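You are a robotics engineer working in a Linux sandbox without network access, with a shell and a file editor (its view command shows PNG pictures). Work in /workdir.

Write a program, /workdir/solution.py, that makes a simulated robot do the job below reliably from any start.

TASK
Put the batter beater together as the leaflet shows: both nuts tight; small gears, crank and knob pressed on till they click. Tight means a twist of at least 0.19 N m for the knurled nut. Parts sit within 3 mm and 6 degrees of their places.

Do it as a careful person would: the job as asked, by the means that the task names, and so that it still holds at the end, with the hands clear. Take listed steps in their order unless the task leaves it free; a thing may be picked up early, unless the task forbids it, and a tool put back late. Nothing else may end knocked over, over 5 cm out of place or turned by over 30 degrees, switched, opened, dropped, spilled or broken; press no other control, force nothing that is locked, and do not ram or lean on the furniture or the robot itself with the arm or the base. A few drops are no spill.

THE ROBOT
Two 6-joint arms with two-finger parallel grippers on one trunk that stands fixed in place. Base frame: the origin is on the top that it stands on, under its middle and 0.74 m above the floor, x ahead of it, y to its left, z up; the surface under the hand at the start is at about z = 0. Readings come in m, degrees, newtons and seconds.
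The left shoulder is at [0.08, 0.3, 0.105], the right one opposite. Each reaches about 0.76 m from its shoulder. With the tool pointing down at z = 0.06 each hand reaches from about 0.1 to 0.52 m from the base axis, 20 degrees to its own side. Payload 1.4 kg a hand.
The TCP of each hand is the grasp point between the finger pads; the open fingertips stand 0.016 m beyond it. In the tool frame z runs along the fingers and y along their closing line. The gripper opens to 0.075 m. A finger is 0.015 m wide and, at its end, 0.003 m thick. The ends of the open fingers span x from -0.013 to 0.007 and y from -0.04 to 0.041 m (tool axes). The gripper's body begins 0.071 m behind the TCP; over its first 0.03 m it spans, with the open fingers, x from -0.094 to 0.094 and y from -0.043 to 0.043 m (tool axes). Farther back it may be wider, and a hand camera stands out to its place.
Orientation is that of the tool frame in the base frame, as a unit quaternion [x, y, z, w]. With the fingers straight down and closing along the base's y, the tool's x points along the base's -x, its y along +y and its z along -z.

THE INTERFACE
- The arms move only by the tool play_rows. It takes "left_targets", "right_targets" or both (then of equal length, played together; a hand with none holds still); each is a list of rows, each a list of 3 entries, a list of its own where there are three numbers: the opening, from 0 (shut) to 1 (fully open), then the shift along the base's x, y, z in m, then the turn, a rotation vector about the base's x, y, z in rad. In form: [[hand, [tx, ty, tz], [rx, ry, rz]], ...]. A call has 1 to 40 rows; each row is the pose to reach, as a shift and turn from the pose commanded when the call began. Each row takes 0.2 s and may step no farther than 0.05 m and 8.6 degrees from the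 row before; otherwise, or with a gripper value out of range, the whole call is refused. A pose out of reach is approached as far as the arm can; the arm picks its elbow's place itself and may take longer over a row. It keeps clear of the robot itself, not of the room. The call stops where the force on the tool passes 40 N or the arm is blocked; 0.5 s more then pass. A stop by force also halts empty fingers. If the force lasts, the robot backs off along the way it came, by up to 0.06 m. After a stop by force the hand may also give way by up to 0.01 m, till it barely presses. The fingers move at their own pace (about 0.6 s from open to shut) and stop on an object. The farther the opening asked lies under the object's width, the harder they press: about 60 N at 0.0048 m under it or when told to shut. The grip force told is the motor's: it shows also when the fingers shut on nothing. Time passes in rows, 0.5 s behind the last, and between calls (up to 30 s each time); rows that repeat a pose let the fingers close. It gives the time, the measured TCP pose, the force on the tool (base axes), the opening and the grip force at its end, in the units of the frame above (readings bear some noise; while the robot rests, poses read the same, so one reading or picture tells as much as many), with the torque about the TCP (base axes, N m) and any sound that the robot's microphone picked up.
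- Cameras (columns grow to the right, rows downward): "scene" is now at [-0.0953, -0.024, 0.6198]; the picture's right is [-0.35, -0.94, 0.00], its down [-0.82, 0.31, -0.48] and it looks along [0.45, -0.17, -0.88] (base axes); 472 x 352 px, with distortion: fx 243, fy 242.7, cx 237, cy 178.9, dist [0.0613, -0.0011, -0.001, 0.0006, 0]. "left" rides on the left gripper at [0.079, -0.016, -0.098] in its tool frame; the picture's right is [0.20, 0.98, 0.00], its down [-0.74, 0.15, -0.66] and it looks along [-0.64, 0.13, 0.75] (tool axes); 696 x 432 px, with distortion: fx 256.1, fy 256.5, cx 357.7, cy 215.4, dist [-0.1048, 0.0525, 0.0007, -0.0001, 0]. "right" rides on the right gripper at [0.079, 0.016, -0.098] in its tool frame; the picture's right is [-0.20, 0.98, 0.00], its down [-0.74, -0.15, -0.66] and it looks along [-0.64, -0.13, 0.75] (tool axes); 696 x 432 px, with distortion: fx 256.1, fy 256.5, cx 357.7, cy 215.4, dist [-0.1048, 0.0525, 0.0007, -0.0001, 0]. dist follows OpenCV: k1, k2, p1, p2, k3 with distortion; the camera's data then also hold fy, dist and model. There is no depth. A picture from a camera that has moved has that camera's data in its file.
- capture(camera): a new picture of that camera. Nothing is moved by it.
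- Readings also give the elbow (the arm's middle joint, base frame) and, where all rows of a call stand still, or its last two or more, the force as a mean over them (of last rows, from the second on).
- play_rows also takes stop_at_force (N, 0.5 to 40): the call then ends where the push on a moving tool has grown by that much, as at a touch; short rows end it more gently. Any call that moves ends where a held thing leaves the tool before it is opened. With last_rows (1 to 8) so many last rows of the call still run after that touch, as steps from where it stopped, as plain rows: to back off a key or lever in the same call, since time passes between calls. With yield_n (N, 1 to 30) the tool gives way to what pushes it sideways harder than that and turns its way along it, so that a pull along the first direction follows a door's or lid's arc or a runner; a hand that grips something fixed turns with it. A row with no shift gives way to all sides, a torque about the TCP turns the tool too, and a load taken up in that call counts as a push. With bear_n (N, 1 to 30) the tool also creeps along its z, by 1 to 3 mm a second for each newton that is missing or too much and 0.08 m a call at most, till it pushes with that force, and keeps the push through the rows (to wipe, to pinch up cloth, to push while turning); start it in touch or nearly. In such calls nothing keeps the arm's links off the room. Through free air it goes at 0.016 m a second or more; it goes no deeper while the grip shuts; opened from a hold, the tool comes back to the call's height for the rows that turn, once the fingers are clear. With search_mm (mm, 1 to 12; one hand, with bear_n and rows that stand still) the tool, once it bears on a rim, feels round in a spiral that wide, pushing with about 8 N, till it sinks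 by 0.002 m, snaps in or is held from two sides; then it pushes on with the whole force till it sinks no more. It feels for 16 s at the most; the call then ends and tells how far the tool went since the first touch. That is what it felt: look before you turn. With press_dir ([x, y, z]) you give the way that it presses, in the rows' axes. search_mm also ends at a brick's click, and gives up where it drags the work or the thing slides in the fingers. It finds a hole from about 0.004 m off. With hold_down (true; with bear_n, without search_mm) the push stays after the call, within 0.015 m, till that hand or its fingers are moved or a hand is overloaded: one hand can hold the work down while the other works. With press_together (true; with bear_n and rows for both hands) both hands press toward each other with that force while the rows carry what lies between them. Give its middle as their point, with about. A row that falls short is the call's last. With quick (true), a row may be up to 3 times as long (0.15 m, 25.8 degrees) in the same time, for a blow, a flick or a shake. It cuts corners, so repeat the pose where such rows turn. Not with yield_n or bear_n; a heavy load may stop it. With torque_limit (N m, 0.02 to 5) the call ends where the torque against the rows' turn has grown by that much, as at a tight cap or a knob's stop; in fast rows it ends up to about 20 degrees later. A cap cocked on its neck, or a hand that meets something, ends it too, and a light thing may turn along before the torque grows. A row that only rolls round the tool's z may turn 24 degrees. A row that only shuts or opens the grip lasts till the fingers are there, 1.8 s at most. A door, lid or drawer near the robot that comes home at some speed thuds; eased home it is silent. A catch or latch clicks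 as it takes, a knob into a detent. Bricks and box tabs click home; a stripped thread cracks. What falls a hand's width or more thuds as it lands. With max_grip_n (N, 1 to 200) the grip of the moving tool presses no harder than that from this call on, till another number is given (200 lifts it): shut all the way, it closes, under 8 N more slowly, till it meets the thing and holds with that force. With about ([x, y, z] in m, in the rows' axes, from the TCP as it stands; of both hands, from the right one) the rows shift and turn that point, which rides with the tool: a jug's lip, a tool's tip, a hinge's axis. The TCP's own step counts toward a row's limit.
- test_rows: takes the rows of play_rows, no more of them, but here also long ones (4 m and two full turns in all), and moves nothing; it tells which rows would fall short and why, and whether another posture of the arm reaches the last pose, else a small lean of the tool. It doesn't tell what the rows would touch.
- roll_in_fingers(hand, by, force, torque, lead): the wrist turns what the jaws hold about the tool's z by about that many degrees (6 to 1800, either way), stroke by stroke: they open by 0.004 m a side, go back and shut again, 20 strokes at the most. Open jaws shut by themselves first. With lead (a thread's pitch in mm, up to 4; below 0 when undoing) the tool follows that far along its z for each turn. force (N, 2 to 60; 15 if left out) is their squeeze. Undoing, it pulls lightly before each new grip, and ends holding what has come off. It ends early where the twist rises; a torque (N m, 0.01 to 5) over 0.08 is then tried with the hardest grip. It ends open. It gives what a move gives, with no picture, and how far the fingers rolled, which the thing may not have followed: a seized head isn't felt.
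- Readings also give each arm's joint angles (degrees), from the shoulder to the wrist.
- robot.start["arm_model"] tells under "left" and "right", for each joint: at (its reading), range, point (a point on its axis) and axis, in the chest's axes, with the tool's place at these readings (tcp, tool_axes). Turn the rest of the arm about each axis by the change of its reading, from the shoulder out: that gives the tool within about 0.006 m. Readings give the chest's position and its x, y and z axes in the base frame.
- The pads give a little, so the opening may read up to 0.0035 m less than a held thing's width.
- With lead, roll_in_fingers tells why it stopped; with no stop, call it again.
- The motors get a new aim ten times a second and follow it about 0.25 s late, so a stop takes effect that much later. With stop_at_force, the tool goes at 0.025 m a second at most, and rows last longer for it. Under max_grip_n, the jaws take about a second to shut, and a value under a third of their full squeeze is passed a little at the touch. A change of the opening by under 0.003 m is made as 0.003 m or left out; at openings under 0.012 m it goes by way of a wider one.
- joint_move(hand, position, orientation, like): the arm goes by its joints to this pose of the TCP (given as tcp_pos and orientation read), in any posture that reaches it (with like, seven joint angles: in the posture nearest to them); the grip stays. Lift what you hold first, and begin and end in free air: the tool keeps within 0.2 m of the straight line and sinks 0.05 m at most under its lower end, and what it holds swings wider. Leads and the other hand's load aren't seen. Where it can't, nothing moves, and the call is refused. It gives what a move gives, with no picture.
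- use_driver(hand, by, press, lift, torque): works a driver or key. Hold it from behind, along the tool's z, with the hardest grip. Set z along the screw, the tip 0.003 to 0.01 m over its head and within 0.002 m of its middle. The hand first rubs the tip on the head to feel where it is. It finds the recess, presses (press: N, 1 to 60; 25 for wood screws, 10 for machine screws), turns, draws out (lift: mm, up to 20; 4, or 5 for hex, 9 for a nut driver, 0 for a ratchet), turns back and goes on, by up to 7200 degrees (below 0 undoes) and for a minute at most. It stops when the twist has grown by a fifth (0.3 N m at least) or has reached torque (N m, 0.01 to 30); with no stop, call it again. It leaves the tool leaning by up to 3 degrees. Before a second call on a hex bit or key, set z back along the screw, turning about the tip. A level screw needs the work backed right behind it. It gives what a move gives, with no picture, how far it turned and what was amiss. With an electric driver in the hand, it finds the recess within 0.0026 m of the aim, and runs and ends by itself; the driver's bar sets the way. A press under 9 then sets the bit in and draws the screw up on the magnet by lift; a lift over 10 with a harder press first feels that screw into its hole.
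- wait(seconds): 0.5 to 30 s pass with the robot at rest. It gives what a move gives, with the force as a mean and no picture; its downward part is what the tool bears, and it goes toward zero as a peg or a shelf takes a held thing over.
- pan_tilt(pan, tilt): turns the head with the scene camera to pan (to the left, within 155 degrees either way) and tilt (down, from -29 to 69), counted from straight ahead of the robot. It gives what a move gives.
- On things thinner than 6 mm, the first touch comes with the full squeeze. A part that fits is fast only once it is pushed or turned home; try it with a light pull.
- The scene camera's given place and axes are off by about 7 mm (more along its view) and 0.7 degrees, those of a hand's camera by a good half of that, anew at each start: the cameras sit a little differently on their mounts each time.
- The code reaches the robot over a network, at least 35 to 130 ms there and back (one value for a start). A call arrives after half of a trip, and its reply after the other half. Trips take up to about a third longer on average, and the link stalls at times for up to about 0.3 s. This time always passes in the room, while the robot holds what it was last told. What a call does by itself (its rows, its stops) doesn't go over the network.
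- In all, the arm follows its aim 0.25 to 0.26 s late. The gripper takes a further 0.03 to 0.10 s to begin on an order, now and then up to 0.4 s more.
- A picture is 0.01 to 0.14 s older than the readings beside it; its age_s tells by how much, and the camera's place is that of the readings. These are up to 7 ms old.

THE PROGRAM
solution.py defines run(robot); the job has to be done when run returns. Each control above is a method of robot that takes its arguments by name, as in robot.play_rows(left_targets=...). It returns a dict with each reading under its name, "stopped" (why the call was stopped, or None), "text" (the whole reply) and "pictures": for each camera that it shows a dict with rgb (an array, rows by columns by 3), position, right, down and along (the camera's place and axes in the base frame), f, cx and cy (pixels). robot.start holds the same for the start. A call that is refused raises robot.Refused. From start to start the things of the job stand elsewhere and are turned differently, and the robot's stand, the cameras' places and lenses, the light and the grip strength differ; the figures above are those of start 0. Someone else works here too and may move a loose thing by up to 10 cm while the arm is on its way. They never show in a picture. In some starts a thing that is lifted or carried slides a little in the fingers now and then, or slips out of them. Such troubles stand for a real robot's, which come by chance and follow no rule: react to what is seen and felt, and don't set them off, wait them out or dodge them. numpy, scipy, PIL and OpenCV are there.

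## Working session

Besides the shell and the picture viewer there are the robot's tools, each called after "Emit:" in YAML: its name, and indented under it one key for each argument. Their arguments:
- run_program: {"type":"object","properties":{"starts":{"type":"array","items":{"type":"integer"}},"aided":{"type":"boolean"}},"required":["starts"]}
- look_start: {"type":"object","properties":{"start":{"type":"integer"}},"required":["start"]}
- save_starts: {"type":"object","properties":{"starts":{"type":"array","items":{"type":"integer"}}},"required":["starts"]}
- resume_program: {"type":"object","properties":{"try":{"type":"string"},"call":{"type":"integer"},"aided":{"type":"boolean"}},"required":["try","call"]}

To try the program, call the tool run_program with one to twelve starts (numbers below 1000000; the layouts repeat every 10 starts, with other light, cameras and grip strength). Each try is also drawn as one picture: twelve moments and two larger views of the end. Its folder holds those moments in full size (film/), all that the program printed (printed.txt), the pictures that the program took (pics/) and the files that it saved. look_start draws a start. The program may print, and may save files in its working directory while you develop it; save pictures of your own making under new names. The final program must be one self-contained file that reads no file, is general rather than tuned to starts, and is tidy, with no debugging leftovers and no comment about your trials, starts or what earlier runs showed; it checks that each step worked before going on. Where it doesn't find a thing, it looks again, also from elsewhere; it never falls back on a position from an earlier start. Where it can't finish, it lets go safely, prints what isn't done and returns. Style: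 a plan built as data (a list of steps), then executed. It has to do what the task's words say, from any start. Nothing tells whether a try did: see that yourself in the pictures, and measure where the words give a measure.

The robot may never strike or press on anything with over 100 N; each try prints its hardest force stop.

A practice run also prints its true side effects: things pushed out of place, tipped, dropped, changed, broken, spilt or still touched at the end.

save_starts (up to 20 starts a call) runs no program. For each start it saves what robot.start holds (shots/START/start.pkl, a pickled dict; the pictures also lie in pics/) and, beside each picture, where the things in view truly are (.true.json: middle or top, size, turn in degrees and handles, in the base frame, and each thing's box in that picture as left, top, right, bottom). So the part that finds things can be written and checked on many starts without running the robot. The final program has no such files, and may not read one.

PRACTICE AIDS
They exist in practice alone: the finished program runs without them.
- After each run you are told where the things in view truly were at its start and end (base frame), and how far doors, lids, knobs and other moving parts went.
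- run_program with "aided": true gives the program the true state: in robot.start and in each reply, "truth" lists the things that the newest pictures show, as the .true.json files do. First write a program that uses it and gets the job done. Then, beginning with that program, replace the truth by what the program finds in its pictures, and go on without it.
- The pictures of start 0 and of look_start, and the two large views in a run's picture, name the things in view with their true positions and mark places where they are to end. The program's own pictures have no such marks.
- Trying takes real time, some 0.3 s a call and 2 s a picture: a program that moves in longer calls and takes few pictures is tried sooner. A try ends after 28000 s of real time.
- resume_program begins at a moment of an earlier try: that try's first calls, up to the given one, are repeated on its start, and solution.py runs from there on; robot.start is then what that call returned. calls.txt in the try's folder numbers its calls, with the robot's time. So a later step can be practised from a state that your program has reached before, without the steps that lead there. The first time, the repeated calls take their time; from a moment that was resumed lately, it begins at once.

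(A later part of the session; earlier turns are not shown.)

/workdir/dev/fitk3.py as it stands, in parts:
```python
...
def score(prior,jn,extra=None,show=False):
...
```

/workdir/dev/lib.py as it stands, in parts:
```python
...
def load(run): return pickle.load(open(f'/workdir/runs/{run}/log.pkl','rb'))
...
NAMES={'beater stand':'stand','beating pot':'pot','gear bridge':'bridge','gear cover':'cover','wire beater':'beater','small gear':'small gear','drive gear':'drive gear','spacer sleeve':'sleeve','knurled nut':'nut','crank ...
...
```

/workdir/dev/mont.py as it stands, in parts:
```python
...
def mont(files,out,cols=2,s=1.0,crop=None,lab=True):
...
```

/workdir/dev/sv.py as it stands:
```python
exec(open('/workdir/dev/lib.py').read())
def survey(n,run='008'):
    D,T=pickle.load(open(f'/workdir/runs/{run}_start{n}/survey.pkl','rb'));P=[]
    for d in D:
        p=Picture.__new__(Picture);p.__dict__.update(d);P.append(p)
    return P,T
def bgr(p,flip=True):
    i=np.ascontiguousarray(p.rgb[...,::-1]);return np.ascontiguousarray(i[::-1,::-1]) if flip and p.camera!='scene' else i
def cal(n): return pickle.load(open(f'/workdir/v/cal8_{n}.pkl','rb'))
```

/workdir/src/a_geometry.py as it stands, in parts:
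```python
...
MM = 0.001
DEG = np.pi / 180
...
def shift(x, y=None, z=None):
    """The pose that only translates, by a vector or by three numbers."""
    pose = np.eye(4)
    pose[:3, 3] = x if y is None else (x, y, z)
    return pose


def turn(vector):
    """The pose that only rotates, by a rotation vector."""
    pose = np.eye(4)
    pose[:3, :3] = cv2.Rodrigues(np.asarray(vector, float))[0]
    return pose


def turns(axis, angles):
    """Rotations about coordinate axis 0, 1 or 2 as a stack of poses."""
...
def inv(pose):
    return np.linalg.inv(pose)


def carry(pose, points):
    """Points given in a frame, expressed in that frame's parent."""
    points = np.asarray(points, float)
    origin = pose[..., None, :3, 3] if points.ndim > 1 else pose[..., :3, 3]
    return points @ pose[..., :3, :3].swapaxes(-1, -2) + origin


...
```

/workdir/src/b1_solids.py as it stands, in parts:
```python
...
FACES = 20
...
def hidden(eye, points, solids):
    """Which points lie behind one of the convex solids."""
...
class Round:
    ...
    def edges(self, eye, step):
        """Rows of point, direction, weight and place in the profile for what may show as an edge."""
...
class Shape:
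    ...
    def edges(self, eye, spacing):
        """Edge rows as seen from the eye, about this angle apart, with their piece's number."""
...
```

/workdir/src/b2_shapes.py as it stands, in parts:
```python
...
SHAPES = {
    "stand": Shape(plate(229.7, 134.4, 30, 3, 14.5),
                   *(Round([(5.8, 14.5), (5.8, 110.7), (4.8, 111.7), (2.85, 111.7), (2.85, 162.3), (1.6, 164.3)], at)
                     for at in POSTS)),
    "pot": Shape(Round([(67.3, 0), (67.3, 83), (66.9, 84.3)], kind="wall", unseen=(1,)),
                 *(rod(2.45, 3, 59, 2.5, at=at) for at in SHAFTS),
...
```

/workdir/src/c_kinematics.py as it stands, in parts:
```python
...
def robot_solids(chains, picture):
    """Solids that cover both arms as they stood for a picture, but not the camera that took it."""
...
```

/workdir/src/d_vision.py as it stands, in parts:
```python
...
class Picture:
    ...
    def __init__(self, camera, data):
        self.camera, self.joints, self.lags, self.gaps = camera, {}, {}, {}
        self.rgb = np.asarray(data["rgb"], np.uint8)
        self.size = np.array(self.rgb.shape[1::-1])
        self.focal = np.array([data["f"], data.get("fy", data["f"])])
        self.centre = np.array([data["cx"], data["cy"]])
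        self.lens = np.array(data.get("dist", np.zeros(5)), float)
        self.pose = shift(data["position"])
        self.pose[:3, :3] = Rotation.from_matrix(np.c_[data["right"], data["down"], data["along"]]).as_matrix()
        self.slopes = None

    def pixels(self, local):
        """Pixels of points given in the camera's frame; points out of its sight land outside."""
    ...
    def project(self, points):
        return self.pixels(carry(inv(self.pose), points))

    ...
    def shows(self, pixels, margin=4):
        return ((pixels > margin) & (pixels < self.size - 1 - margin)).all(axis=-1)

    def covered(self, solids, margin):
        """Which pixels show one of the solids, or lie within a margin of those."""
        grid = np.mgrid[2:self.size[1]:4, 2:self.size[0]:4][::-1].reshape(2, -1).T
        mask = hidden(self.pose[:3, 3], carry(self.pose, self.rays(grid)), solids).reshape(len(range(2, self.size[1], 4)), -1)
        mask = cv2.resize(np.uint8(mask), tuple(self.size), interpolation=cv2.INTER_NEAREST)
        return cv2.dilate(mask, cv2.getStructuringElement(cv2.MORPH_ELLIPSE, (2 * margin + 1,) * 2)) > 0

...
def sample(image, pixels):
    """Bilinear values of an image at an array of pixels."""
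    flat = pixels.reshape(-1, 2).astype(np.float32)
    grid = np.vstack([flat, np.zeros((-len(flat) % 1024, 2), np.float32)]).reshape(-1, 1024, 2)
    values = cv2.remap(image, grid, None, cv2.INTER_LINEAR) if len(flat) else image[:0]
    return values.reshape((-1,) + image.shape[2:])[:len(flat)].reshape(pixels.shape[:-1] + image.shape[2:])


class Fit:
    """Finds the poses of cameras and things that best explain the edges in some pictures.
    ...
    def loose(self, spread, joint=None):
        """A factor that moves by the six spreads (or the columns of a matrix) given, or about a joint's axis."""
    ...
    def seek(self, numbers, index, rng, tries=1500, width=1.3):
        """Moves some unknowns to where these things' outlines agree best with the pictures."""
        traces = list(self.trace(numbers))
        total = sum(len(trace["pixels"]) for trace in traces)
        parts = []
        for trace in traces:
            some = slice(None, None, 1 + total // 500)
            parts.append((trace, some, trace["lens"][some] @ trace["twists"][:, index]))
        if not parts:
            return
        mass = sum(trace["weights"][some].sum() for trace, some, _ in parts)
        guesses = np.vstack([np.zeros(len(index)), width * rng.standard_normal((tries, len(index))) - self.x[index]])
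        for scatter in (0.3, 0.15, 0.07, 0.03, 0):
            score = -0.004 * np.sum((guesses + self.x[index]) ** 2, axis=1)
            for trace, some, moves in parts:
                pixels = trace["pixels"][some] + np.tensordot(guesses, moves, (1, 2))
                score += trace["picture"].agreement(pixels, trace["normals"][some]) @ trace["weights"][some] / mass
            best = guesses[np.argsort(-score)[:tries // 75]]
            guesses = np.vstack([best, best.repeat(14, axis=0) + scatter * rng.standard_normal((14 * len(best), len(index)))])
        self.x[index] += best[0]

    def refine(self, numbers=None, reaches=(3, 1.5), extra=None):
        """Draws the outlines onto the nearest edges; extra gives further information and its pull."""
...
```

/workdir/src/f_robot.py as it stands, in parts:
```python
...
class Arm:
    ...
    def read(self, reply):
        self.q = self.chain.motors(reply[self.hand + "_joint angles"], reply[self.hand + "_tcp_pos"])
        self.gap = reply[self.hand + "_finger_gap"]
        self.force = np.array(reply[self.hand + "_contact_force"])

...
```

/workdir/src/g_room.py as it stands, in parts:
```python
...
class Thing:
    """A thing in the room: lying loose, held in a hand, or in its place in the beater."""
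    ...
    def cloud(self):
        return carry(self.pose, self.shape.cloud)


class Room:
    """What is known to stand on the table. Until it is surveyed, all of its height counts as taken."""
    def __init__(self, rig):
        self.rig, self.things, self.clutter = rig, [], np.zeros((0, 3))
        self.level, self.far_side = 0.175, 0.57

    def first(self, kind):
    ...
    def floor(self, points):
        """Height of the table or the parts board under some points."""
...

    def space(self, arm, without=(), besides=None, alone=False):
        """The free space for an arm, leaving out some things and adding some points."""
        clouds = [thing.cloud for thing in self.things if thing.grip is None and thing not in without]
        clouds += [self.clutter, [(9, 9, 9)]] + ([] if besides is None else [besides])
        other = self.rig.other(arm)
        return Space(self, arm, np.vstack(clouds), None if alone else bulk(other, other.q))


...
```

View /workdir/v/a.png

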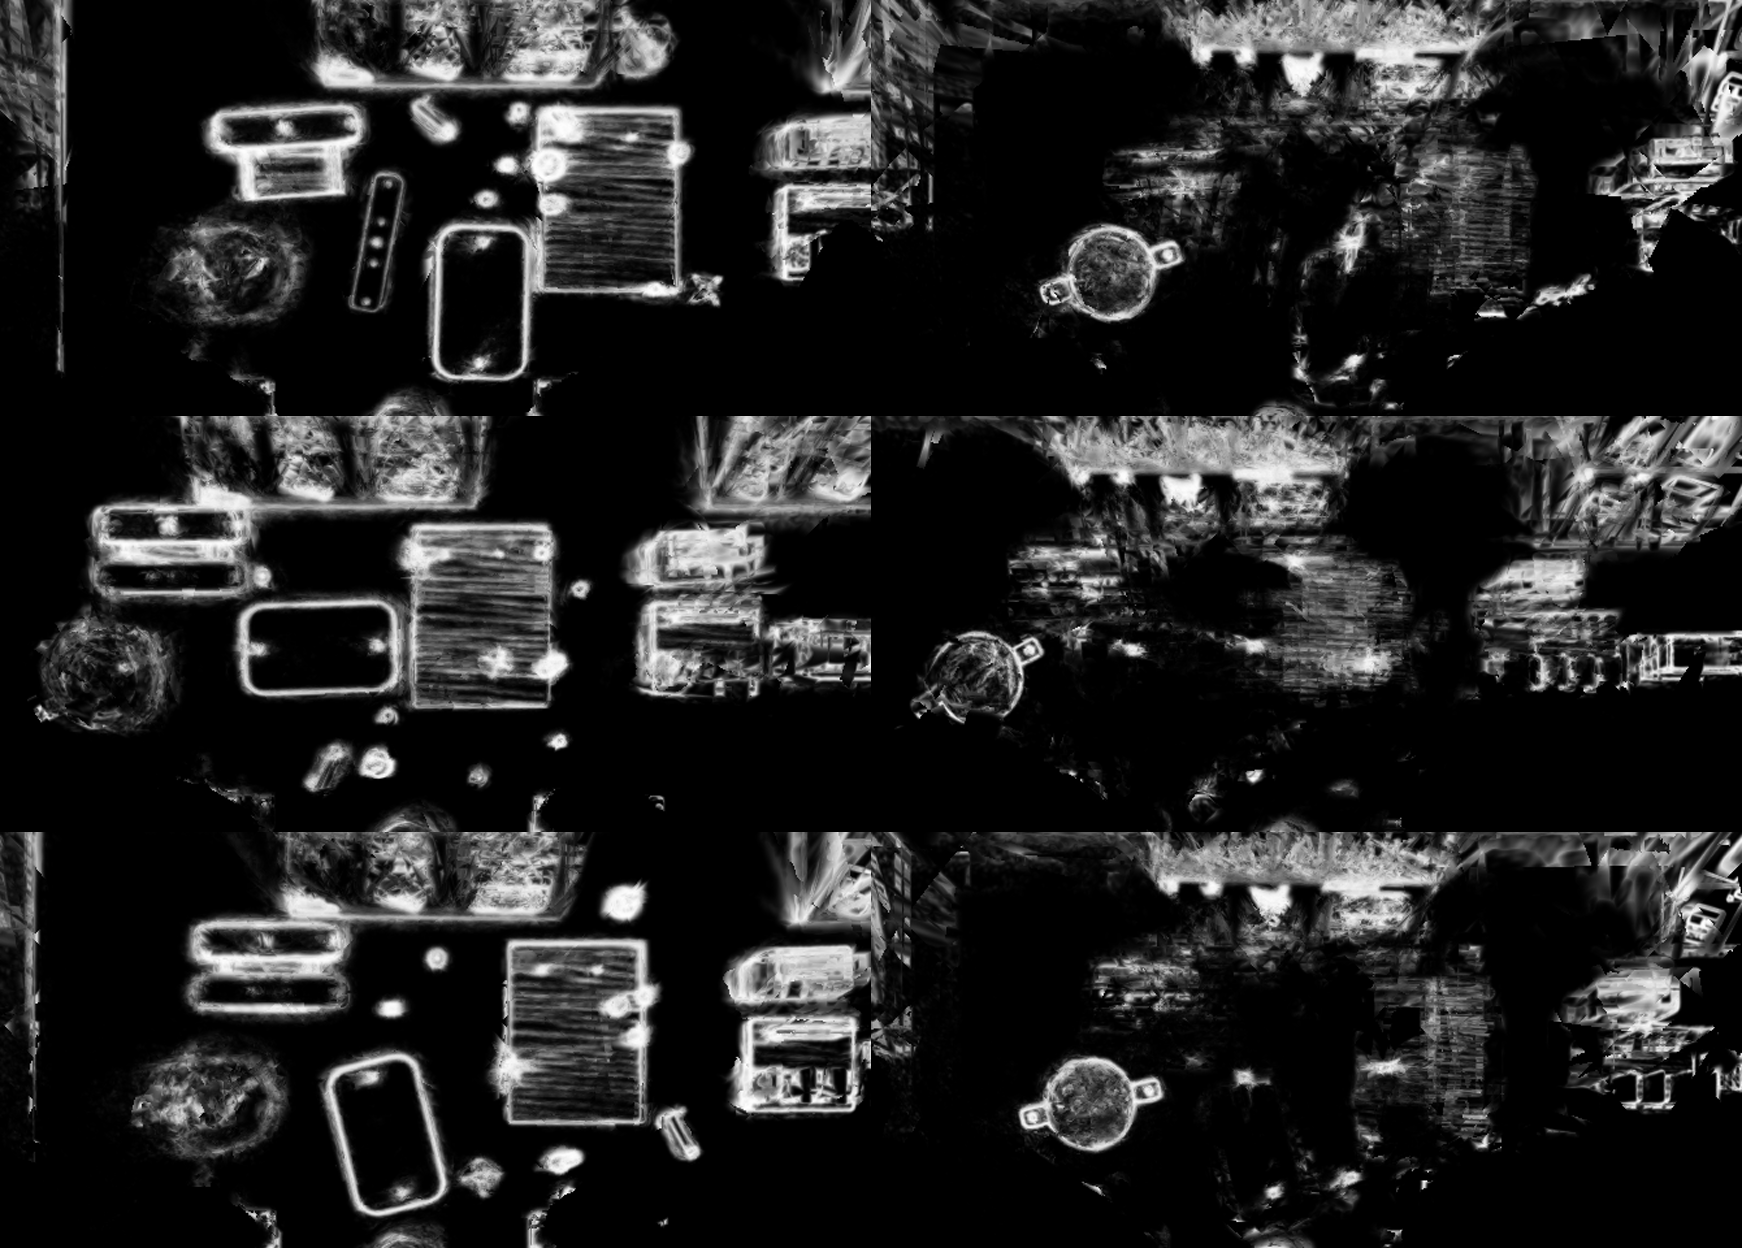

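```bash
cd /workdir && python3 - <<'EOF'
s=open('src/d_vision.py').read()
s=s.replace('''        if not parts:
            return
''','''        if not parts:
            return 0.0
''')
s=s.replace('''        """Moves some unknowns to where these things' outlines agree best with the pictures."""''','''        """Moves some unknowns to where these things' outlines agree best with the pictures; tells how well."""''')
s=s.replace('''        self.x[index] += best[0]
''','''        self.x[index] += best[0]
        return score.max()
''')
s=s.replace('''        self.slopes = None

    def pixels''','''        self.slopes, self.blockers = None, np.zeros((0, FACES, 4))

    def pixels''')
open('src/d_vision.py','w').write(s)
s=open('src/b2_shapes.py').read()
s+='''

class Look:
    """How a kind of thing shows on the table.

    colour is its brightness, redness and blueness against the table's (in logarithms); bare metal has none.
    rests are the rotation vectors, in degrees, with which it can lie still.
    """

    def __init__(self, count, colour, rests=((0, 0, 0),), perches=(0,), seen_at=12):
        self.count, self.colour = count, colour and np.array(colour)
        self.rests = [turn(np.array(rest) * DEG) for rest in rests]
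        self.perches, self.seen_at = np.array(perches) * MM, seen_at * MM


UPRIGHT, OVERTURNED, ON_SIDE = (0, 0, 0), (180, 0, 0), (90, 0, 0)
LOOKS = {
    "stand": Look(1, (-0.64, -0.41, -0.39)),
    "board": Look(1, (-0.64, 0.39, -0.29)),
    "pot": Look(1, None, seen_at=80),
    "cover": Look(1, (-0.93, 1.28, -0.19), perches=(0, 17)),
    "bridge": Look(1, (-0.37, 0.12, -0.11), perches=(0, 17)),
    "drive gear": Look(1, (-0.94, 0.43, -1.26), (UPRIGHT, (112, 0, 0))),
    "knob": Look(1, (-0.75, 1.06, -0.13), (UPRIGHT, (82, 0, 0))),
    "sleeve": Look(2, (-1.57, 0.05, -0.04), (UPRIGHT, ON_SIDE)),
    "beater": Look(2, None, (UPRIGHT, (103, 0, 0))),
    "crank": Look(1, None, (UPRIGHT, ON_SIDE, (-90, 0, 0))),
    "small gear": Look(2, (0, 0.12, -0.125), (UPRIGHT, OVERTURNED, ON_SIDE)),
    "nut": Look(2, (-0.25, 0.1, -0.07), (UPRIGHT, ON_SIDE)),
}
'''
open('src/b2_shapes.py','w').write(s)
EOF
cat > src/h_finding.py <<'EOF'


# ---------------------------------------------------------------- finding things on the table

CELL = 2 * MM
TABLE = ((0.04, -0.72), (0.68, 0.64))


def table_grid(region, height, cell):
    grid = np.meshgrid(*(np.arange(low, high, cell) for low, high in zip(*region)), [height], indexing="ij")
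    return np.stack(grid, axis=-1)[:, :, 0]


def table_features(picture):
    """For each pixel: its colour against the table's, and how near it is to an edge; nothing where the robot is."""
    logs = np.log(cv2.GaussianBlur(picture.rgb.astype(np.float32), (0, 0), 0.7) + 4)
    colours = np.dstack([logs.mean(axis=2), logs[..., 0] - logs[..., 1], logs[..., 2] - logs[..., 1]])
    softer = np.log(np.exp(logs) + 8)
    slope = np.sqrt(sum(cv2.Scharr(softer, -1, dx, 1 - dx) ** 2 for dx in (0, 1)).sum(axis=2)) / 32
    features = np.dstack([colours, cv2.GaussianBlur(np.clip((slope - 0.02) / 0.06, 0, 1), (0, 0), 1.5)])
    features[picture.covered(picture.blockers, 8)] = np.nan
    pixels = picture.project(table_grid(((0.08, -0.65), (0.6, 0.5)), 0, 0.008).reshape(-1, 3))
    seen = sample(features, pixels[picture.shows(pixels)])[:, :3]
    seen = seen[(np.abs(seen[:, 1:] - [-0.11, 0.03]) < 0.13).all(axis=1)]
    if len(seen) < 100:
        return np.full_like(features, np.nan)
    table = np.median(seen, axis=0)
    for _ in range(5):
        table = np.average(seen, axis=0, weights=np.exp(-0.5 * np.sum(((seen - table) / [0.4, 0.03, 0.03]) ** 2, axis=1)))
    return features - np.float32([*table, 0])


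def likeness(colours, colour):
    """From 0 to 1: how much these colours are like the given one."""
    spread = 0.045 + 0.25 * np.linalg.norm(colour[1:]) + 0.08 * (colour[0] < -1)
    return np.exp(-0.5 * np.sum(((colours[..., :3] - colour) / [0.4, spread, spread]) ** 2, axis=-1))


def footprint(points):
    """A filter that answers to a patch shaped like these points from above, with a clear border round it."""
    reach = int(np.abs(points[:, :2]).max() / CELL) + 7
    patch = np.zeros((2 * reach + 1,) * 2, bool)
    patch[tuple((points[:, :2] / CELL).round().astype(int).T + reach)] = True
    patch = ndimage.binary_closing(patch, np.ones((3, 3)))
    gap = ndimage.distance_transform_edt(~patch)
    border = (gap > 2) & (gap < 6)
    return np.float32(patch / patch.sum() - 0.6 * border / border.sum())


class Search:
    """Looks for things in a set of pictures whose poses are known."""

    def __init__(self, room, pictures, region=TABLE):
        self.room, self.pictures, self.region = room, pictures, region
        self.features = [table_features(picture) for picture in pictures]
        self.top_views = {}

    def features_at(self, points):
        """What most pictures show at some points of the room."""
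        stack = np.full((len(self.pictures),) + points.shape[:-1] + (4,), np.nan, np.float32)
        for layer, picture, features in zip(stack, self.pictures, self.features):
            pixels, sight = picture.project(points), picture.pose[:3, 3] - points
            seen = picture.shows(pixels) & (sight[..., 2] > 0.33 * np.linalg.norm(sight, axis=-1))
            layer[seen] = sample(features, pixels[seen])
        count = np.isfinite(stack).sum(axis=0)
        stack.sort(axis=0)
        return np.nan_to_num(np.take_along_axis(stack, (count * [0.49, 0.49, 0.49, 0.3]).astype(int)[None], 0)[0]) * (count > 1)

    def hints(self, kind, limit):
        """Places where the view from above suggests a kind of thing: strength and some poses for each."""
        look, shape = LOOKS[kind], SHAPES[kind]
        grid = table_grid(self.region, look.seen_at, CELL)
        if look.seen_at not in self.top_views:
            self.top_views[look.seen_at] = self.features_at(grid)
        view = self.top_views[look.seen_at]
        view = np.float32(view[..., 3] if look.colour is None else likeness(view, look.colour))
        for thing in self.room.things:
            if thing.kind != "board" and thing.grip is None and thing.cloud[:, 2].min() < look.seen_at + 0.02:
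                view[cKDTree(thing.cloud[:, :2]).query(grid[..., :2], distance_upper_bound=5 * MM)[0] < 1] = 0
        poses = []
        for rest in look.rests:
            count = 1 if shape.is_round and abs(rest[2, 2]) > 0.99 else 36 if shape.radius > 0.1 else 12 + 12 * (shape.radius > 0.03)
            span = np.pi if shape.radius > 0.1 else 2 * np.pi
            poses += [turns(2, yaw) @ rest @ shift(-shape.middle) for yaw in np.arange(count) * span / count]
        answers = np.array([cv2.filter2D(view, -1, footprint(carry(pose, shape.cloud)), borderType=cv2.BORDER_CONSTANT)
                            for pose in poses])
        best = answers.max(axis=0)
        for _ in range(limit):
            cell = np.unravel_index(best.argmax(), best.shape)
            if best[cell] < 0.08:
                return
            near = tuple(slice(max(k - 2, 0), k + 3) for k in cell)
            strengths = answers[:, near[0], near[1]].max(axis=(1, 2))
            good = [k for k in np.argsort(-strengths) if strengths[k] > 0.6 * best[cell]][:1 if shape.radius > 0.1 else 14]
            yield best[cell], [shift(grid[cell] * [1, 1, 0]) @ poses[k] for k in good]
            best[np.linalg.norm(grid - grid[cell], axis=-1) < np.clip(0.8 * shape.radius, 0.015, 0.04)] = 0

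    def best_views(self, point, count=8):
        """The pictures that show a point from nearest."""
        clear = [picture for picture in self.pictures if picture.shows(picture.project(point), 10)
                 and not hidden(picture.pose[:3, 3], point[None], picture.blockers)[0]]
        return sorted(clear, key=lambda picture: np.linalg.norm(picture.pose[:3, 3] - point))[:count]

    def trial(self, kind, pose, pictures, spread):
        """A fit of one thing that may move about its middle by the spreads given."""
        fit, middle = Fit(), carry(pose, SHAPES[kind].middle)
        for picture in pictures:
            fit.view(picture, [picture.pose], picture.blockers)
        fit.thing(SHAPES[kind], [shift(middle), fit.loose(spread), shift(-middle) @ pose])
        for thing in self.room.things:
            if thing.kind in ("pot", "stand") and thing.grip is None:
                fit.thing(thing.shape, [thing.pose])
        return fit

    def examine(self, kind, poses):
        """Fits a thing's outline from each of some rough poses; gives the best one's merit and pose."""
        look, shape = LOOKS[kind], SHAPES[kind]
        lever = max(shape.radius, 0.02)
        spread = [3 * MM, 3 * MM, 2 * MM, 2 * MM / lever, 2 * MM / lever, 4 * MM / lever]
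        if not self.room.things:
            spread = [4 * MM, 4 * MM, 5 * MM, 1 * DEG, 1 * DEG, 2 * DEG]
        pictures = self.best_views(carry(poses[0], shape.middle) * [1, 1, 0] + look.seen_at * Z)
        if len(pictures) < 2:
            return 0.0, None
        fits = [self.trial(kind, shift(perch * Z) @ self.room.resting(shape, pose), pictures, spread)
                for pose in poses for perch in look.perches]
        scores = [fit.seek([0], np.arange(6), self.room.rng, 1500 if len(fits) < 4 else 450) for fit in fits]
        results = []
        for fit in (fits[k] for k in np.argsort(scores)[-3:]):
            fit = self.trial(kind, fit.pose(fit.things[0][1]), pictures, 1.5 * np.array(spread))
            fit.refine([0], (3, 2, 1.5))
            support, mass = fit.support(0)
            results.append((support * mass / (mass + 25), fit.pose(fit.things[0][1])))
        return max(results, key=lambda result: result[0])
EOF
python3 - <<'EOF'
s=open('/workdir/src/g_room.py').read()
s=s.replace('''        self.level, self.far_side = 0.175, 0.57
''','''        self.level, self.far_side, self.rng = 0.175, 0.57, np.random.default_rng(0)
''')
s=s.replace('''    def space(self''','''    def resting(self, shape, pose):
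        """The pose raised or lowered till the shape touches the floor."""
        points = carry(pose, shape.cloud)
        return shift(0, 0, (self.floor(points) - points[:, 2]).max()) @ pose

    def space(self''')
open('/workdir/src/g_room.py','w').write(s)
EOF
cat > dev/det1.py <<'EOF'
exec(open('/workdir/dev/sv.py').read())
for n in map(int,sys.argv[1:]):
    ch,P,pts,T=cal(n);G=pickle.load(open(f'v/gauge{n}.pkl','rb'))
    for p in P: p.blockers=robot_solids(ch,p)@G;p.pose=inv(G)@p.pose
    room=Room(None);room.level=0;t0=time.time();S=Search(room,P)
    TT=[(NAMES.get(t['name'],t['name'].split()[-1]),np.array(t['centre']),t) for t in T]
    for kind,look in LOOKS.items():
        R=[];t1=time.time()
        for strength,poses in S.hints(kind,look.count+(5 if look.colour is None else 2)):
            m,pose=S.examine(kind,poses)
            if pose is None: continue
            c=carry(pose,SHAPES[kind].middle);near=min(TT,key=lambda t:np.linalg.norm((t[1]-c)[:2]));d=np.linalg.norm((near[1]-c)[:2])
            R.append((m,strength,pose,f"{'*' if near[0]==kind and d<.015 else ''}{near[0] if d<.03 else '-'} {m:.2f}/{strength:.2f}"+(f" d{d*1e3:.0f} t{np.arccos(pose[2,2])/DEG:.0f}/{near[2].get('tilt')}" if near[0]==kind and d<.03 else '')))
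        R.sort(key=lambda r:-r[0]-.3*r[1])
        print(n,kind,f'{time.time()-t1:.0f}s',' | '.join(r[3] for r in R))
        room.things+=[Thing(kind,r[2]) for r in R[:look.count]]
EOF
(python3 dev/det1.py 5 > v/o1.txt & python3 dev/det1.py 7 > v/o2.txt; wait; cat v/o1.txt v/o2.txt)
```

```text
5 stand 2s *stand 0.63/0.88 d0 t0/0 | - 0.21/0.65 | - 0.20/0.67
5 board 1s *board 0.65/0.81 d2 t0/0 | - 0.37/0.63 | - 0.25/0.61
5 pot 3s - 0.16/0.43 | lid 0.14/0.44 | - 0.10/0.51 | - 0.09/0.50 | - 0.11/0.44 | - 0.10/0.45
5 cover 2s *cover 0.66/0.81 d1 t0/0 | - 0.33/0.64 | - 0.29/0.64
5 bridge 2s *bridge 0.65/0.74 d1 t1/0 | - 0.32/0.59 | - 0.26/0.58
5 drive gear 2s *drive gear 0.41/0.62 d2 t2/0 | *drive gear 0.17/0.38 d13 t112/0 | drive gear 0.13/0.37 d17 t109/0
5 knob 2s *knob 0.40/0.68 d2 t78/82 | - 0.17/0.55 | - 0.13/0.47
5 sleeve 2s *sleeve 0.52/0.69 d1 t1/0 | *sleeve 0.48/0.41 d2 t1/0 | - 0.24/0.22 | divider 0.11/0.24
5 beater 4s - 0.36/0.63 | lid 0.37/0.58 | - 0.23/0.57 | crank 0.20/0.55 | nut 0.17/0.60 | - 0.17/0.56 | nut 0.11/0.58
5 crank 5s - 0.30/0.66 | - 0.32/0.57 | divider 0.31/0.58 | - 0.28/0.60 | - 0.17/0.60 | - 0.17/0.57
5 small gear 2s *small gear 0.63/0.69 d0 t4/0 | *small gear 0.58/0.70 d2 t2/0 | - 0.21/0.65 | - 0.17/0.64
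5 nut 2s *nut 0.61/0.74 d3 t5/0 | - 0.17/0.70 | - 0.02/0.72 | - 0.02/0.68
7 stand 2s *stand 0.45/0.83 d1 t0/0 | stand 0.20/0.65 d25 t1/0 | - 0.18/0.63
7 board 1s *board 0.58/0.85 d0 t0/0 | - 0.34/0.61 | - 0.28/0.65
7 pot 3s *pot 0.38/0.44 d1 t1/0 | - 0.11/0.50 | - 0.11/0.44 | - 0.09/0.51 | - 0.09/0.45 | - 0.08/0.47
7 cover 1s *cover 0.60/0.85 d1 t1/0 | cover 0.30/0.67 d25 t3/0 | - 0.27/0.67
7 bridge 2s *bridge 0.53/0.80 d0 t2/0 | - 0.26/0.65 | - 0.25/0.67
7 drive gear 2s *drive gear 0.37/0.47 d2 t3/0 | *drive gear 0.33/0.49 d2 t3/0 | *drive gear 0.19/0.45 d15 t119/0
7 knob 2s *knob 0.44/0.68 d0 t70/63 | - 0.18/0.55 | - 0.17/0.50
7 sleeve 2s *sleeve 0.47/0.71 d1 t1/0 | *sleeve 0.42/0.30 d0 t1/0 | - 0.16/0.57 | - 0.21/0.35
7 beater 4s - 0.33/0.64 | *beater 0.35/0.53 d1 t1/0 | - 0.28/0.58 | - 0.29/0.51 | - 0.21/0.51 | beater 0.15/0.51 d26 t99/0 | nut 0.10/0.53
7 crank 5s - 0.32/0.63 | - 0.29/0.72 | - 0.30/0.62 | - 0.29/0.57 | - 0.29/0.56 | - 0.14/0.60
7 small gear 2s *small gear 0.45/0.68 d2 t2/0 | - 0.30/0.67 | - 0.23/0.66 | leaflet 0.19/0.69
7 nut 2s *nut 0.54/0.71 d2 t5/0 | crank 0.33/0.71 | crank 0.26/0.66 | - 0.17/0.63
```

```bash
cd /workdir && python3 - <<'EOF'
s=open('src/h_finding.py').read()
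a=s.index('def footprint');b=s.index('class Search')
s=s[:a]+'''def footprint(points):
    """Filters that average over a patch shaped like these points from above, and over a border round it."""
    reach = int(np.abs(points[:, :2]).max() / CELL) + 9
    patch = np.zeros((2 * reach + 1,) * 2, bool)
    patch[tuple((points[:, :2] / CELL).round().astype(int).T + reach)] = True
    patch = ndimage.binary_closing(patch, np.ones((3, 3)))
    gap = ndimage.distance_transform_edt(~patch)
    border = (gap > 2) & (gap < 8)
    return np.float32(patch / patch.sum()), np.float32(border / border.sum())


'''+s[b:]
a=s.index('    def hints');b=s.index('    def best_views')
s=s[:a]+'''    def top_view(self, height):
        if height not in self.top_views:
            self.top_views[height] = self.features_at(table_grid(self.region, height, CELL))
        return self.top_views[height]

    def hints(self, kind, limit):
        """Places where the view from above suggests a kind of thing: strength and some poses for each."""
        look, shape = LOOKS[kind], SHAPES[kind]
        grid, view = table_grid(self.region, look.seen_at, CELL), self.top_view(look.seen_at)
        signs = np.float32(view[..., 3] if look.colour is None else likeness(view, look.colour))
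        bare = np.maximum(likeness(view * [0.5, 1, 1, 1], np.zeros(3)), likeness(view, LOOKS["board"].colour))
        for thing in self.room.things:
            if thing.kind != "board" and thing.grip is None:
                low = thing.cloud[thing.cloud[:, 2] < look.seen_at + 0.03, :2]
                taken = cKDTree(low).query(grid[..., :2], distance_upper_bound=5 * MM)[0] < 1
                signs[taken], bare[taken] = 0, 0.7
        against = np.float32(0.5 * signs + (0.5 if shape.radius < 0.1 else 0.2) * (1 - bare) + 0.4 * signs * (kind == "pot"))
        poses = []
        for rest in look.rests:
            count = 1 if shape.is_round and abs(rest[2, 2]) > 0.99 else 36 if shape.radius > 0.1 else 12 + 12 * (shape.radius > 0.03)
            span = np.pi if shape.radius > 0.1 else 2 * np.pi
            poses += [turns(2, yaw) @ rest @ shift(-shape.middle) for yaw in np.arange(count) * span / count]
        answers = np.array([cv2.filter2D(signs, -1, patch, borderType=cv2.BORDER_CONSTANT) - cv2.filter2D(against, -1, border)
                            for patch, border in (footprint(carry(pose, shape.cloud)) for pose in poses)])
        best = answers.max(axis=0)
        for _ in range(limit):
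            cell = np.unravel_index(best.argmax(), best.shape)
            if best[cell] < 0.02:
                return
            near = tuple(slice(max(k - 2, 0), k + 3) for k in cell)
            strengths = answers[:, near[0], near[1]].max(axis=(1, 2))
            good = [k for k in np.argsort(-strengths) if strengths[k] > best[cell] - 0.2][:1 if shape.radius > 0.1 else 14]
            yield best[cell], [shift(grid[cell] * [1, 1, 0]) @ poses[k] for k in good]
            best[np.linalg.norm(grid - grid[cell], axis=-1) < max(0.6 * shape.radius, 0.018)] = 0

'''+s[b:]
open('src/h_finding.py','w').write(s)
EOF
(python3 dev/det1.py 5 3 > v/o1.txt & python3 dev/det1.py 7 6 > v/o2.txt; wait; cat v/o1.txt v/o2.txt)
```

```text
5 stand 3s *stand 0.63/0.85 d0 t0/0 | - 0.14/0.40 | - 0.12/0.41
5 board 1s *board 0.67/0.79 d2 t0/0 | - 0.35/0.44 | - 0.27/0.33
5 pot 4s *pot 0.44/0.28 d1 t1/0 | - 0.10/0.23 | - 0.10/0.22 | - 0.06/0.31 | - 0.07/0.22 | - 0.06/0.21
5 cover 2s *cover 0.66/0.72 d1 t0/0 | - 0.27/0.46 | - 0.24/0.47
5 bridge 2s *bridge 0.65/0.75 d1 t1/0 | - 0.36/0.49 | - 0.32/0.51
5 drive gear 2s *drive gear 0.41/0.52 d2 t2/0 | *drive gear 0.17/0.40 d13 t110/0 | drive gear 0.13/0.36 d18 t110/0
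5 knob 2s *knob 0.40/0.46 d2 t78/82 | - 0.17/0.28 | - 0.17/0.23
5 sleeve 2s *sleeve 0.51/0.68 d1 t1/0 | *sleeve 0.49/0.28 d2 t1/0 | - 0.22/0.08 | - 0.16/0.06
5 beater 3s crank 0.32/0.47 | - 0.26/0.50 | crank 0.23/0.54 | beater 0.19/0.49 d23 t103/103 | - 0.14/0.47 | nut 0.08/0.59 | nut 0.09/0.55
5 crank 6s - 0.33/0.56 | - 0.24/0.56 | nut 0.23/0.50 | - 0.23/0.50 | - 0.21/0.51 | - 0.17/0.49
5 small gear 2s *small gear 0.63/0.69 d0 t6/0 | *small gear 0.58/0.70 d2 t4/0 | nut 0.29/0.48 | nut 0.27/0.53
5 nut 2s *nut 0.60/0.67 d3 t4/0 | *nut 0.59/0.55 d1 t4/0 | - 0.20/0.45 | - 0.17/0.48
3 stand 3s *stand 0.58/0.83 d0 t0/0 | - 0.15/0.41 | - 0.12/0.40
3 board 1s *board 0.71/0.83 d1 t0/0 | - 0.35/0.43 | - 0.29/0.39
3 pot 4s *pot 0.40/0.37 d2 t0/0 | - 0.11/0.24 | - 0.09/0.24 | - 0.08/0.23 | - 0.07/0.24 | - 0.06/0.25
3 cover 2s *cover 0.66/0.73 d1 t0/0 | - 0.27/0.44 | - 0.25/0.48
3 bridge 2s *bridge 0.61/0.76 d1 t2/0 | - 0.30/0.50 | - 0.27/0.51
3 drive gear 2s *drive gear 0.34/0.37 d1 t3/0 | *drive gear 0.21/0.34 d13 t125/0 | *drive gear 0.19/0.34 d8 t120/0
3 knob 3s *knob 0.51/0.50 d1 t82/82 | *knob 0.51/0.22 d1 t80/82 | - 0.14/0.29
3 sleeve 2s *sleeve 0.52/0.66 d1 t1/0 | *sleeve 0.51/0.34 d1 t0/0 | - 0.27/0.08 | - 0.18/0.13
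3 beater 3s *beater 0.45/0.50 d1 t0/0 | - 0.22/0.56 | beater 0.20/0.55 d28 t99/0 | nut 0.12/0.56 | small gear 0.12/0.52 | small gear 0.10/0.59 | nut 0.08/0.54
3 crank 5s *crank 0.38/0.52 d1 t90/90 | small gear 0.24/0.57 | - 0.22/0.54 | - 0.19/0.54 | - 0.18/0.56 | small gear 0.18/0.53
3 small gear 2s *small gear 0.59/0.60 d1 t2/0 | *small gear 0.53/0.55 d1 t2/0 | nut 0.36/0.56 | nut 0.34/0.55
3 nut 2s *nut 0.68/0.74 d0 t1/0 | *nut 0.68/0.58 d1 t1/0 | - 0.14/0.50
7 stand 3s *stand 0.45/0.80 d1 t0/0 | - 0.12/0.41 | - 0.12/0.39
7 board 1s *board 0.58/0.84 d0 t0/0 | - 0.26/0.44 | - 0.25/0.39
7 pot 4s *pot 0.38/0.30 d1 t1/0 | - 0.10/0.24 | - 0.10/0.21 | board 0.08/0.26 | knob 0.05/0.29 | - 0.07/0.22
7 cover 2s *cover 0.60/0.75 d1 t1/0 | - 0.26/0.46 | - 0.21/0.48
7 bridge 2s *bridge 0.53/0.76 d0 t2/0 | - 0.32/0.59 | - 0.27/0.52
7 drive gear 3s *drive gear 0.36/0.44 d1 t3/0 | *drive gear 0.36/0.44 d2 t3/0 | *drive gear 0.34/0.46 d2 t4/0
7 knob 2s *knob 0.44/0.61 d0 t70/63 | knob 0.21/0.28 d15 t60/63 | - 0.13/0.39
7 sleeve 1s *sleeve 0.47/0.69 d1 t1/0 | *sleeve 0.42/0.20 d0 t1/0 | - 0.21/0.14 | - 0.11/0.40
7 beater 4s *beater 0.35/0.57 d1 t1/0 | - 0.24/0.50 | beater 0.19/0.45 d17 t100/0 | - 0.15/0.46 | beater 0.14/0.48 d27 t99/0 | nut 0.11/0.50 | - 0.10/0.42
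7 crank 6s - 0.29/0.57 | - 0.26/0.49 | - 0.24/0.49 | - 0.20/0.50 | - 0.18/0.51 | - 0.17/0.53
7 small gear 2s *small gear 0.45/0.69 d2 t3/0 | *small gear 0.46/0.65 d1 t4/0 | nut 0.35/0.48 | nut 0.29/0.48
7 nut 2s *nut 0.54/0.70 d2 t5/0 | *nut 0.43/0.62 d1 t5/0 | crank 0.33/0.66 | crank 0.27/0.63
6 stand 3s *stand 0.56/0.84 d1 t0/0 | - 0.15/0.41 | - 0.12/0.41
6 board 1s *board 0.75/0.82 d0 t0/0 | - 0.35/0.44 | nut 0.32/0.36
6 pot 3s *pot 0.45/0.36 d1 t1/0 | - 0.15/0.26 | - 0.08/0.30 | - 0.08/0.27 | - 0.08/0.25 | - 0.06/0.30
6 cover 2s *cover 0.68/0.71 d1 t0/0 | - 0.30/0.45 | - 0.26/0.46
6 bridge 2s *bridge 0.60/0.79 d1 t9/9 | - 0.23/0.53 | rest 0.21/0.50
6 drive gear 2s *drive gear 0.38/0.46 d0 t1/0 | *drive gear 0.16/0.40 d13 t116/0 | *drive gear 0.14/0.37 d12 t110/0
6 knob 3s *knob 0.35/0.50 d1 t79/82 | *knob 0.20/0.22 d14 t62/82 | - 0.15/0.26
6 sleeve 1s *sleeve 0.53/0.67 d1 t1/0 | *sleeve 0.51/0.48 d2 t88/90 | - 0.19/0.08 | - 0.06/0.12
6 beater 4s *beater 0.38/0.53 d0 t1/0 | *beater 0.33/0.48 d3 t103/103 | - 0.28/0.53 | - 0.24/0.50 | nut 0.18/0.57 | small gear 0.17/0.55 | - 0.18/0.50
6 crank 5s *crank 0.42/0.58 d1 t86/90 | - 0.33/0.56 | - 0.28/0.56 | - 0.21/0.55 | knob 0.17/0.61 | - 0.18/0.53
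6 small gear 2s *small gear 0.59/0.57 d1 t1/0 | *small gear 0.39/0.54 d2 t4/0 | nut 0.35/0.44 | nut 0.28/0.36
6 nut 2s *nut 0.60/0.49 d0 t2/0 | - 0.20/0.43 | - 0.01/0.59
```

```bash
cd /workdir && python3 - <<'EOF'
s=open('src/b2_shapes.py').read()
a=s.index('class Look')
s=s[:a]+'''class Look:
    """How a kind of thing shows on the table.

    colour is its brightness, redness and blueness against the table's, in logarithms; shiny things show by their edges.
    rests are the rotation vectors, in degrees, with which it can lie still, and perches the heights that it may lie at.
    """

    def __init__(self, count, colour=None, rests=((0, 0, 0),), shiny=False, perches=(0,), seen_at=12):
        self.count, self.colour, self.shiny = count, colour and np.array(colour), shiny
        self.rests = [turn(np.array(rest) * DEG) for rest in rests]
        self.perches, self.seen_at = np.array(perches) * MM, seen_at * MM


UPRIGHT, OVERTURNED, ON_SIDE = (0, 0, 0), (180, 0, 0), (90, 0, 0)
LOOKS = {
    "stand": Look(1, (-0.64, -0.41, -0.39)),
    "board": Look(1, (-0.64, 0.39, -0.29)),
    "pot": Look(1, shiny=True, seen_at=80),
    "cover": Look(1, (-0.93, 1.28, -0.19), perches=(0, 17)),
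    "bridge": Look(1, (-0.37, 0.12, -0.11), perches=(0, 17)),
    "drive gear": Look(1, (-0.94, 0.43, -1.26), (UPRIGHT, (112, 0, 0))),
    "knob": Look(1, (-0.75, 1.06, -0.13), (UPRIGHT, (82, 0, 0))),
    "sleeve": Look(2, (-1.57, 0.05, -0.04), (UPRIGHT, ON_SIDE)),
    "small gear": Look(2, (0, 0.12, -0.125), (UPRIGHT, OVERTURNED, ON_SIDE)),
    "nut": Look(2, (-0.2, 0.1, -0.07), (UPRIGHT, ON_SIDE), shiny=True),
    "beater": Look(2, None, (UPRIGHT, (103, 0, 0)), shiny=True, seen_at=25),
    "crank": Look(1, (-0.25, 0.08, -0.06), (UPRIGHT, ON_SIDE, (-90, 0, 0)), shiny=True),
}
'''
open('src/b2_shapes.py','w').write(s)
s=open('src/h_finding.py').read()
s=s.replace('''        signs = np.float32(view[..., 3] if look.colour is None else likeness(view, look.colour))
''','''        edges = cv2.morphologyEx(view[..., 3], cv2.MORPH_OPEN, cv2.getStructuringElement(cv2.MORPH_ELLIPSE, (7, 7)))
        signs = view[..., 3].copy() if kind == "pot" else presence(np.dstack([view[..., :3], edges]), look)
''')
s=s.replace('''def footprint''','''def presence(features, look):
    """From 0 to 1: how much these features speak for a thing with that look."""
    coloured = 0 if look.colour is None else likeness(features, look.colour)
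    metallic = np.exp(-np.maximum(np.abs(features[..., 1:3] - [0.15, -0.12]).max(axis=-1) - 0.25, 0) / 0.15)
    return np.float32(np.maximum(coloured, look.shiny * metallic * features[..., 3]))


def footprint''')
s=s.replace('''        return max(results, key=lambda result: result[0])
''','''        support, pose = max(results, key=lambda result: result[0])
        return support, pose, presence(self.features_at(carry(pose, shape.sparse)), look).mean()
''').replace("return 0.0, None","return 0.0, None, 0")
open('src/h_finding.py','w').write(s)
s=open('dev/det1.py').read()
s=s.replace("m,pose=S.examine","m,pose,pr=S.examine").replace("{m:.2f}/{strength:.2f}","{m:.2f}/{strength:.2f}/{pr:.2f}").replace("(5 if look.colour is None else 2)","(7 if look.shiny and kind!='pot' else 1)")
s=s.replace("        print(n,kind,","        if kind in sys.argv[1].split(','):print(n,kind,").replace("sys.argv[1:]","sys.argv[2:]").replace("for r in R))","for r in R[:look.count+3]))")
open('dev/det1.py','w').write(s)
EOF
K="nut,beater,crank";(python3 dev/det1.py $K 0 1 2 3 4 > v/o1.txt & python3 dev/det1.py $K 5 6 7 8 9 > v/o2.txt; wait; cat v/o1.txt v/o2.txt)
```

```text
0 nut 4s *nut 0.68/0.61/0.91 d1 t2/0 | *nut 0.58/0.72/0.88 d1 t0/0 | - 0.29/0.49/0.63 | - 0.26/0.54/0.65 | crank 0.27/0.48/0.80
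0 beater 6s *beater 0.40/0.33/0.57 d0 t0/0 | - 0.31/0.30/0.53 | - 0.25/0.31/0.63 | crank 0.22/0.32/0.30 | beater 0.21/0.35/0.65 d20 t3/0
0 crank 7s *crank 0.38/0.50/0.80 d1 t84/90 | - 0.26/0.44/0.69 | - 0.22/0.43/0.69 | - 0.18/0.44/0.46
1 nut 3s *nut 0.48/0.68/0.82 d0 t3/0 | beater 0.33/0.54/0.83 | beater 0.32/0.51/0.87 | beater 0.28/0.53/0.78 | - 0.26/0.53/0.65
1 beater 6s *beater 0.48/0.40/0.63 d1 t1/0 | - 0.39/0.31/0.42 | - 0.34/0.30/0.62 | *beater 0.27/0.35/0.55 d15 t6/0 | crank 0.28/0.34/0.62
1 crank 7s - 0.26/0.57/0.76 | - 0.27/0.43/0.65 | *crank 0.24/0.46/0.76 d11 t11/90 | - 0.24/0.43/0.68
2 nut 5s *nut 0.57/0.72/0.81 d0 t1/0 | *nut 0.51/0.50/0.78 d1 t1/0 | sleeve 0.40/0.62/0.92 | - 0.32/0.51/0.67 | crank 0.27/0.55/0.85
2 beater 6s *beater 0.43/0.37/0.63 d0 t0/0 | *beater 0.42/0.38/0.65 d0 t0/0 | crank 0.32/0.36/0.46 | sleeve 0.16/0.54/0.31 | - 0.18/0.33/0.46
2 crank 7s - 0.26/0.46/0.70 | - 0.26/0.45/0.70 | - 0.23/0.53/0.69 | sleeve 0.20/0.46/0.53
3 nut 4s *nut 0.68/0.76/0.89 d0 t1/0 | *nut 0.68/0.55/0.89 d1 t1/0 | crank 0.27/0.61/0.77 | - 0.26/0.47/0.67 | - 0.25/0.47/0.63
3 beater 7s *beater 0.45/0.36/0.62 d1 t0/0 | - 0.31/0.35/0.69 | *beater 0.21/0.39/0.64 d9 t2/0 | - 0.22/0.37/0.68 | beater 0.17/0.37/0.51 d27 t104/0
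3 crank 8s *crank 0.38/0.55/0.78 d1 t91/90 | - 0.29/0.41/0.67 | - 0.27/0.45/0.65 | - 0.27/0.41/0.82
4 nut 5s *nut 0.47/0.68/0.82 d2 t9/0 | crank 0.35/0.52/0.89 | - 0.29/0.51/0.85 | small gear 0.23/0.50/0.77 | - 0.22/0.51/0.47
4 beater 7s *beater 0.45/0.35/0.60 d1 t0/0 | crank 0.35/0.35/0.62 | - 0.36/0.31/0.66 | - 0.27/0.33/0.44 | *beater 0.24/0.39/0.55 d10 t4/0
4 crank 8s - 0.23/0.47/0.79 | - 0.22/0.49/0.70 | knob 0.21/0.43/0.69 | - 0.21/0.40/0.45
5 nut 4s *nut 0.60/0.59/0.90 d3 t5/0 | *nut 0.59/0.50/0.89 d2 t3/0 | crank 0.32/0.61/0.86 | - 0.35/0.46/0.82 | crank 0.24/0.57/0.83
5 beater 6s *beater 0.35/0.38/0.63 d4 t103/103 | - 0.34/0.37/0.66 | - 0.26/0.36/0.65 | crank 0.22/0.41/0.27 | - 0.16/0.45/0.50
5 crank 8s *crank 0.42/0.64/0.86 d1 t91/90 | - 0.34/0.49/0.79 | - 0.29/0.46/0.79 | - 0.24/0.43/0.76
6 nut 4s crank 0.30/0.63/0.84 | crank 0.31/0.60/0.88 | - 0.31/0.53/0.89 | crank 0.27/0.50/0.82 | - 0.23/0.55/0.59
6 beater 6s *beater 0.38/0.44/0.76 d0 t1/0 | *beater 0.33/0.43/0.69 d3 t103/103 | - 0.24/0.49/0.40 | - 0.25/0.36/0.66 | - 0.24/0.41/0.52
6 crank 7s - 0.30/0.50/0.73 | - 0.28/0.44/0.80 | - 0.22/0.45/0.70 | nut 0.22/0.41/0.42
7 nut 5s *nut 0.54/0.67/0.86 d2 t5/0 | *nut 0.43/0.65/0.69 d1 t6/0 | crank 0.33/0.63/0.78 | crank 0.27/0.65/0.71 | - 0.23/0.55/0.70
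7 beater 7s *beater 0.34/0.47/0.78 d1 t1/0 | - 0.30/0.31/0.43 | beater 0.19/0.40/0.46 d16 t100/0 | beater 0.15/0.42/0.55 d18 t2/0 | beater 0.17/0.34/0.66 d30 t111/0
7 crank 8s *crank 0.36/0.70/0.78 d2 t83/90 | - 0.29/0.50/0.74 | crank 0.19/0.48/0.70 d16 t91/90 | - 0.18/0.43/0.71
8 nut 5s *nut 0.56/0.53/0.88 d1 t4/0 | *nut 0.44/0.71/0.86 d1 t2/0 | crank 0.30/0.60/0.85 | - 0.27/0.64/0.81 | crank 0.26/0.49/0.81
8 beater 7s *beater 0.39/0.40/0.67 d0 t0/0 | *beater 0.37/0.37/0.64 d1 t0/0 | - 0.28/0.30/0.66 | beater 0.16/0.35/0.37 d24 t3/0 | beater 0.15/0.34/0.39 d24 t5/0
8 crank 8s *crank 0.44/0.66/0.85 d3 t88/90 | - 0.28/0.46/0.39 | crank 0.25/0.45/0.75 d22 t91/90 | crank 0.24/0.45/0.77 d22 t93/90
9 nut 5s *nut 0.59/0.72/0.82 d1 t3/0 | *nut 0.45/0.52/0.90 d1 t3/0 | sleeve 0.30/0.71/0.91 | crank 0.30/0.60/0.79 | crank 0.25/0.57/0.80
9 beater 7s *beater 0.36/0.34/0.59 d2 t0/0 | *beater 0.20/0.53/0.69 d10 t2/0 | - 0.19/0.53/0.70 | - 0.20/0.37/0.53 | - 0.22/0.32/0.60
9 crank 7s *crank 0.44/0.66/0.83 d2 t89/90 | - 0.29/0.44/0.39 | - 0.27/0.47/0.42 | - 0.19/0.50/0.58
```

```bash
cd /workdir && cat > dev/det2.py <<'EOF'
exec(open('/workdir/dev/sv.py').read())
ims=[]
for n in map(int,sys.argv[1:]):
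    ch,P,pts,T=cal(n);G=pickle.load(open(f'v/gauge{n}.pkl','rb'))
    for p in P: p.blockers=robot_solids(ch,p)@G;p.pose=inv(G)@p.pose
    room=Room(None);room.level=0;S=Search(room,P);v=S.top_view(.012)
    l=v[...,0]-(v[...,1]+v[...,2])/3;rgb=np.exp(np.dstack([l+v[...,2],l,l+v[...,1]]))*[150,140,120]
    edges = cv2.morphologyEx(v[..., 3], cv2.MORPH_OPEN, cv2.getStructuringElement(cv2.MORPH_ELLIPSE, (7, 7)))
    bare = np.maximum(likeness(v * [0.5, 1, 1, 1], np.zeros(3)), likeness(v, LOOKS["board"].colour))
    b=np.dstack([bare*255,likeness(v,LOOKS['nut'].colour)*255,edges*255])
    for im in rgb,b:
        im=np.ascontiguousarray(im.clip(0,255).astype(np.uint8)[::-1,::-1]);im=cv2.resize(im,None,fx=1.4,fy=1.4)
        for t in T:
            if NAMES.get(t['name']) in('nut','crank','beater'):cv2.circle(im,(int((.64-t['centre'][1])*700),int((.68-t['centre'][0])*700)),30,(255,255,255),1)
        ims.append(im)
mont(ims,'v/a.png',2,1)
EOF
python3 dev/det2.py 1 2 4 6
```

```text
(no output)
```

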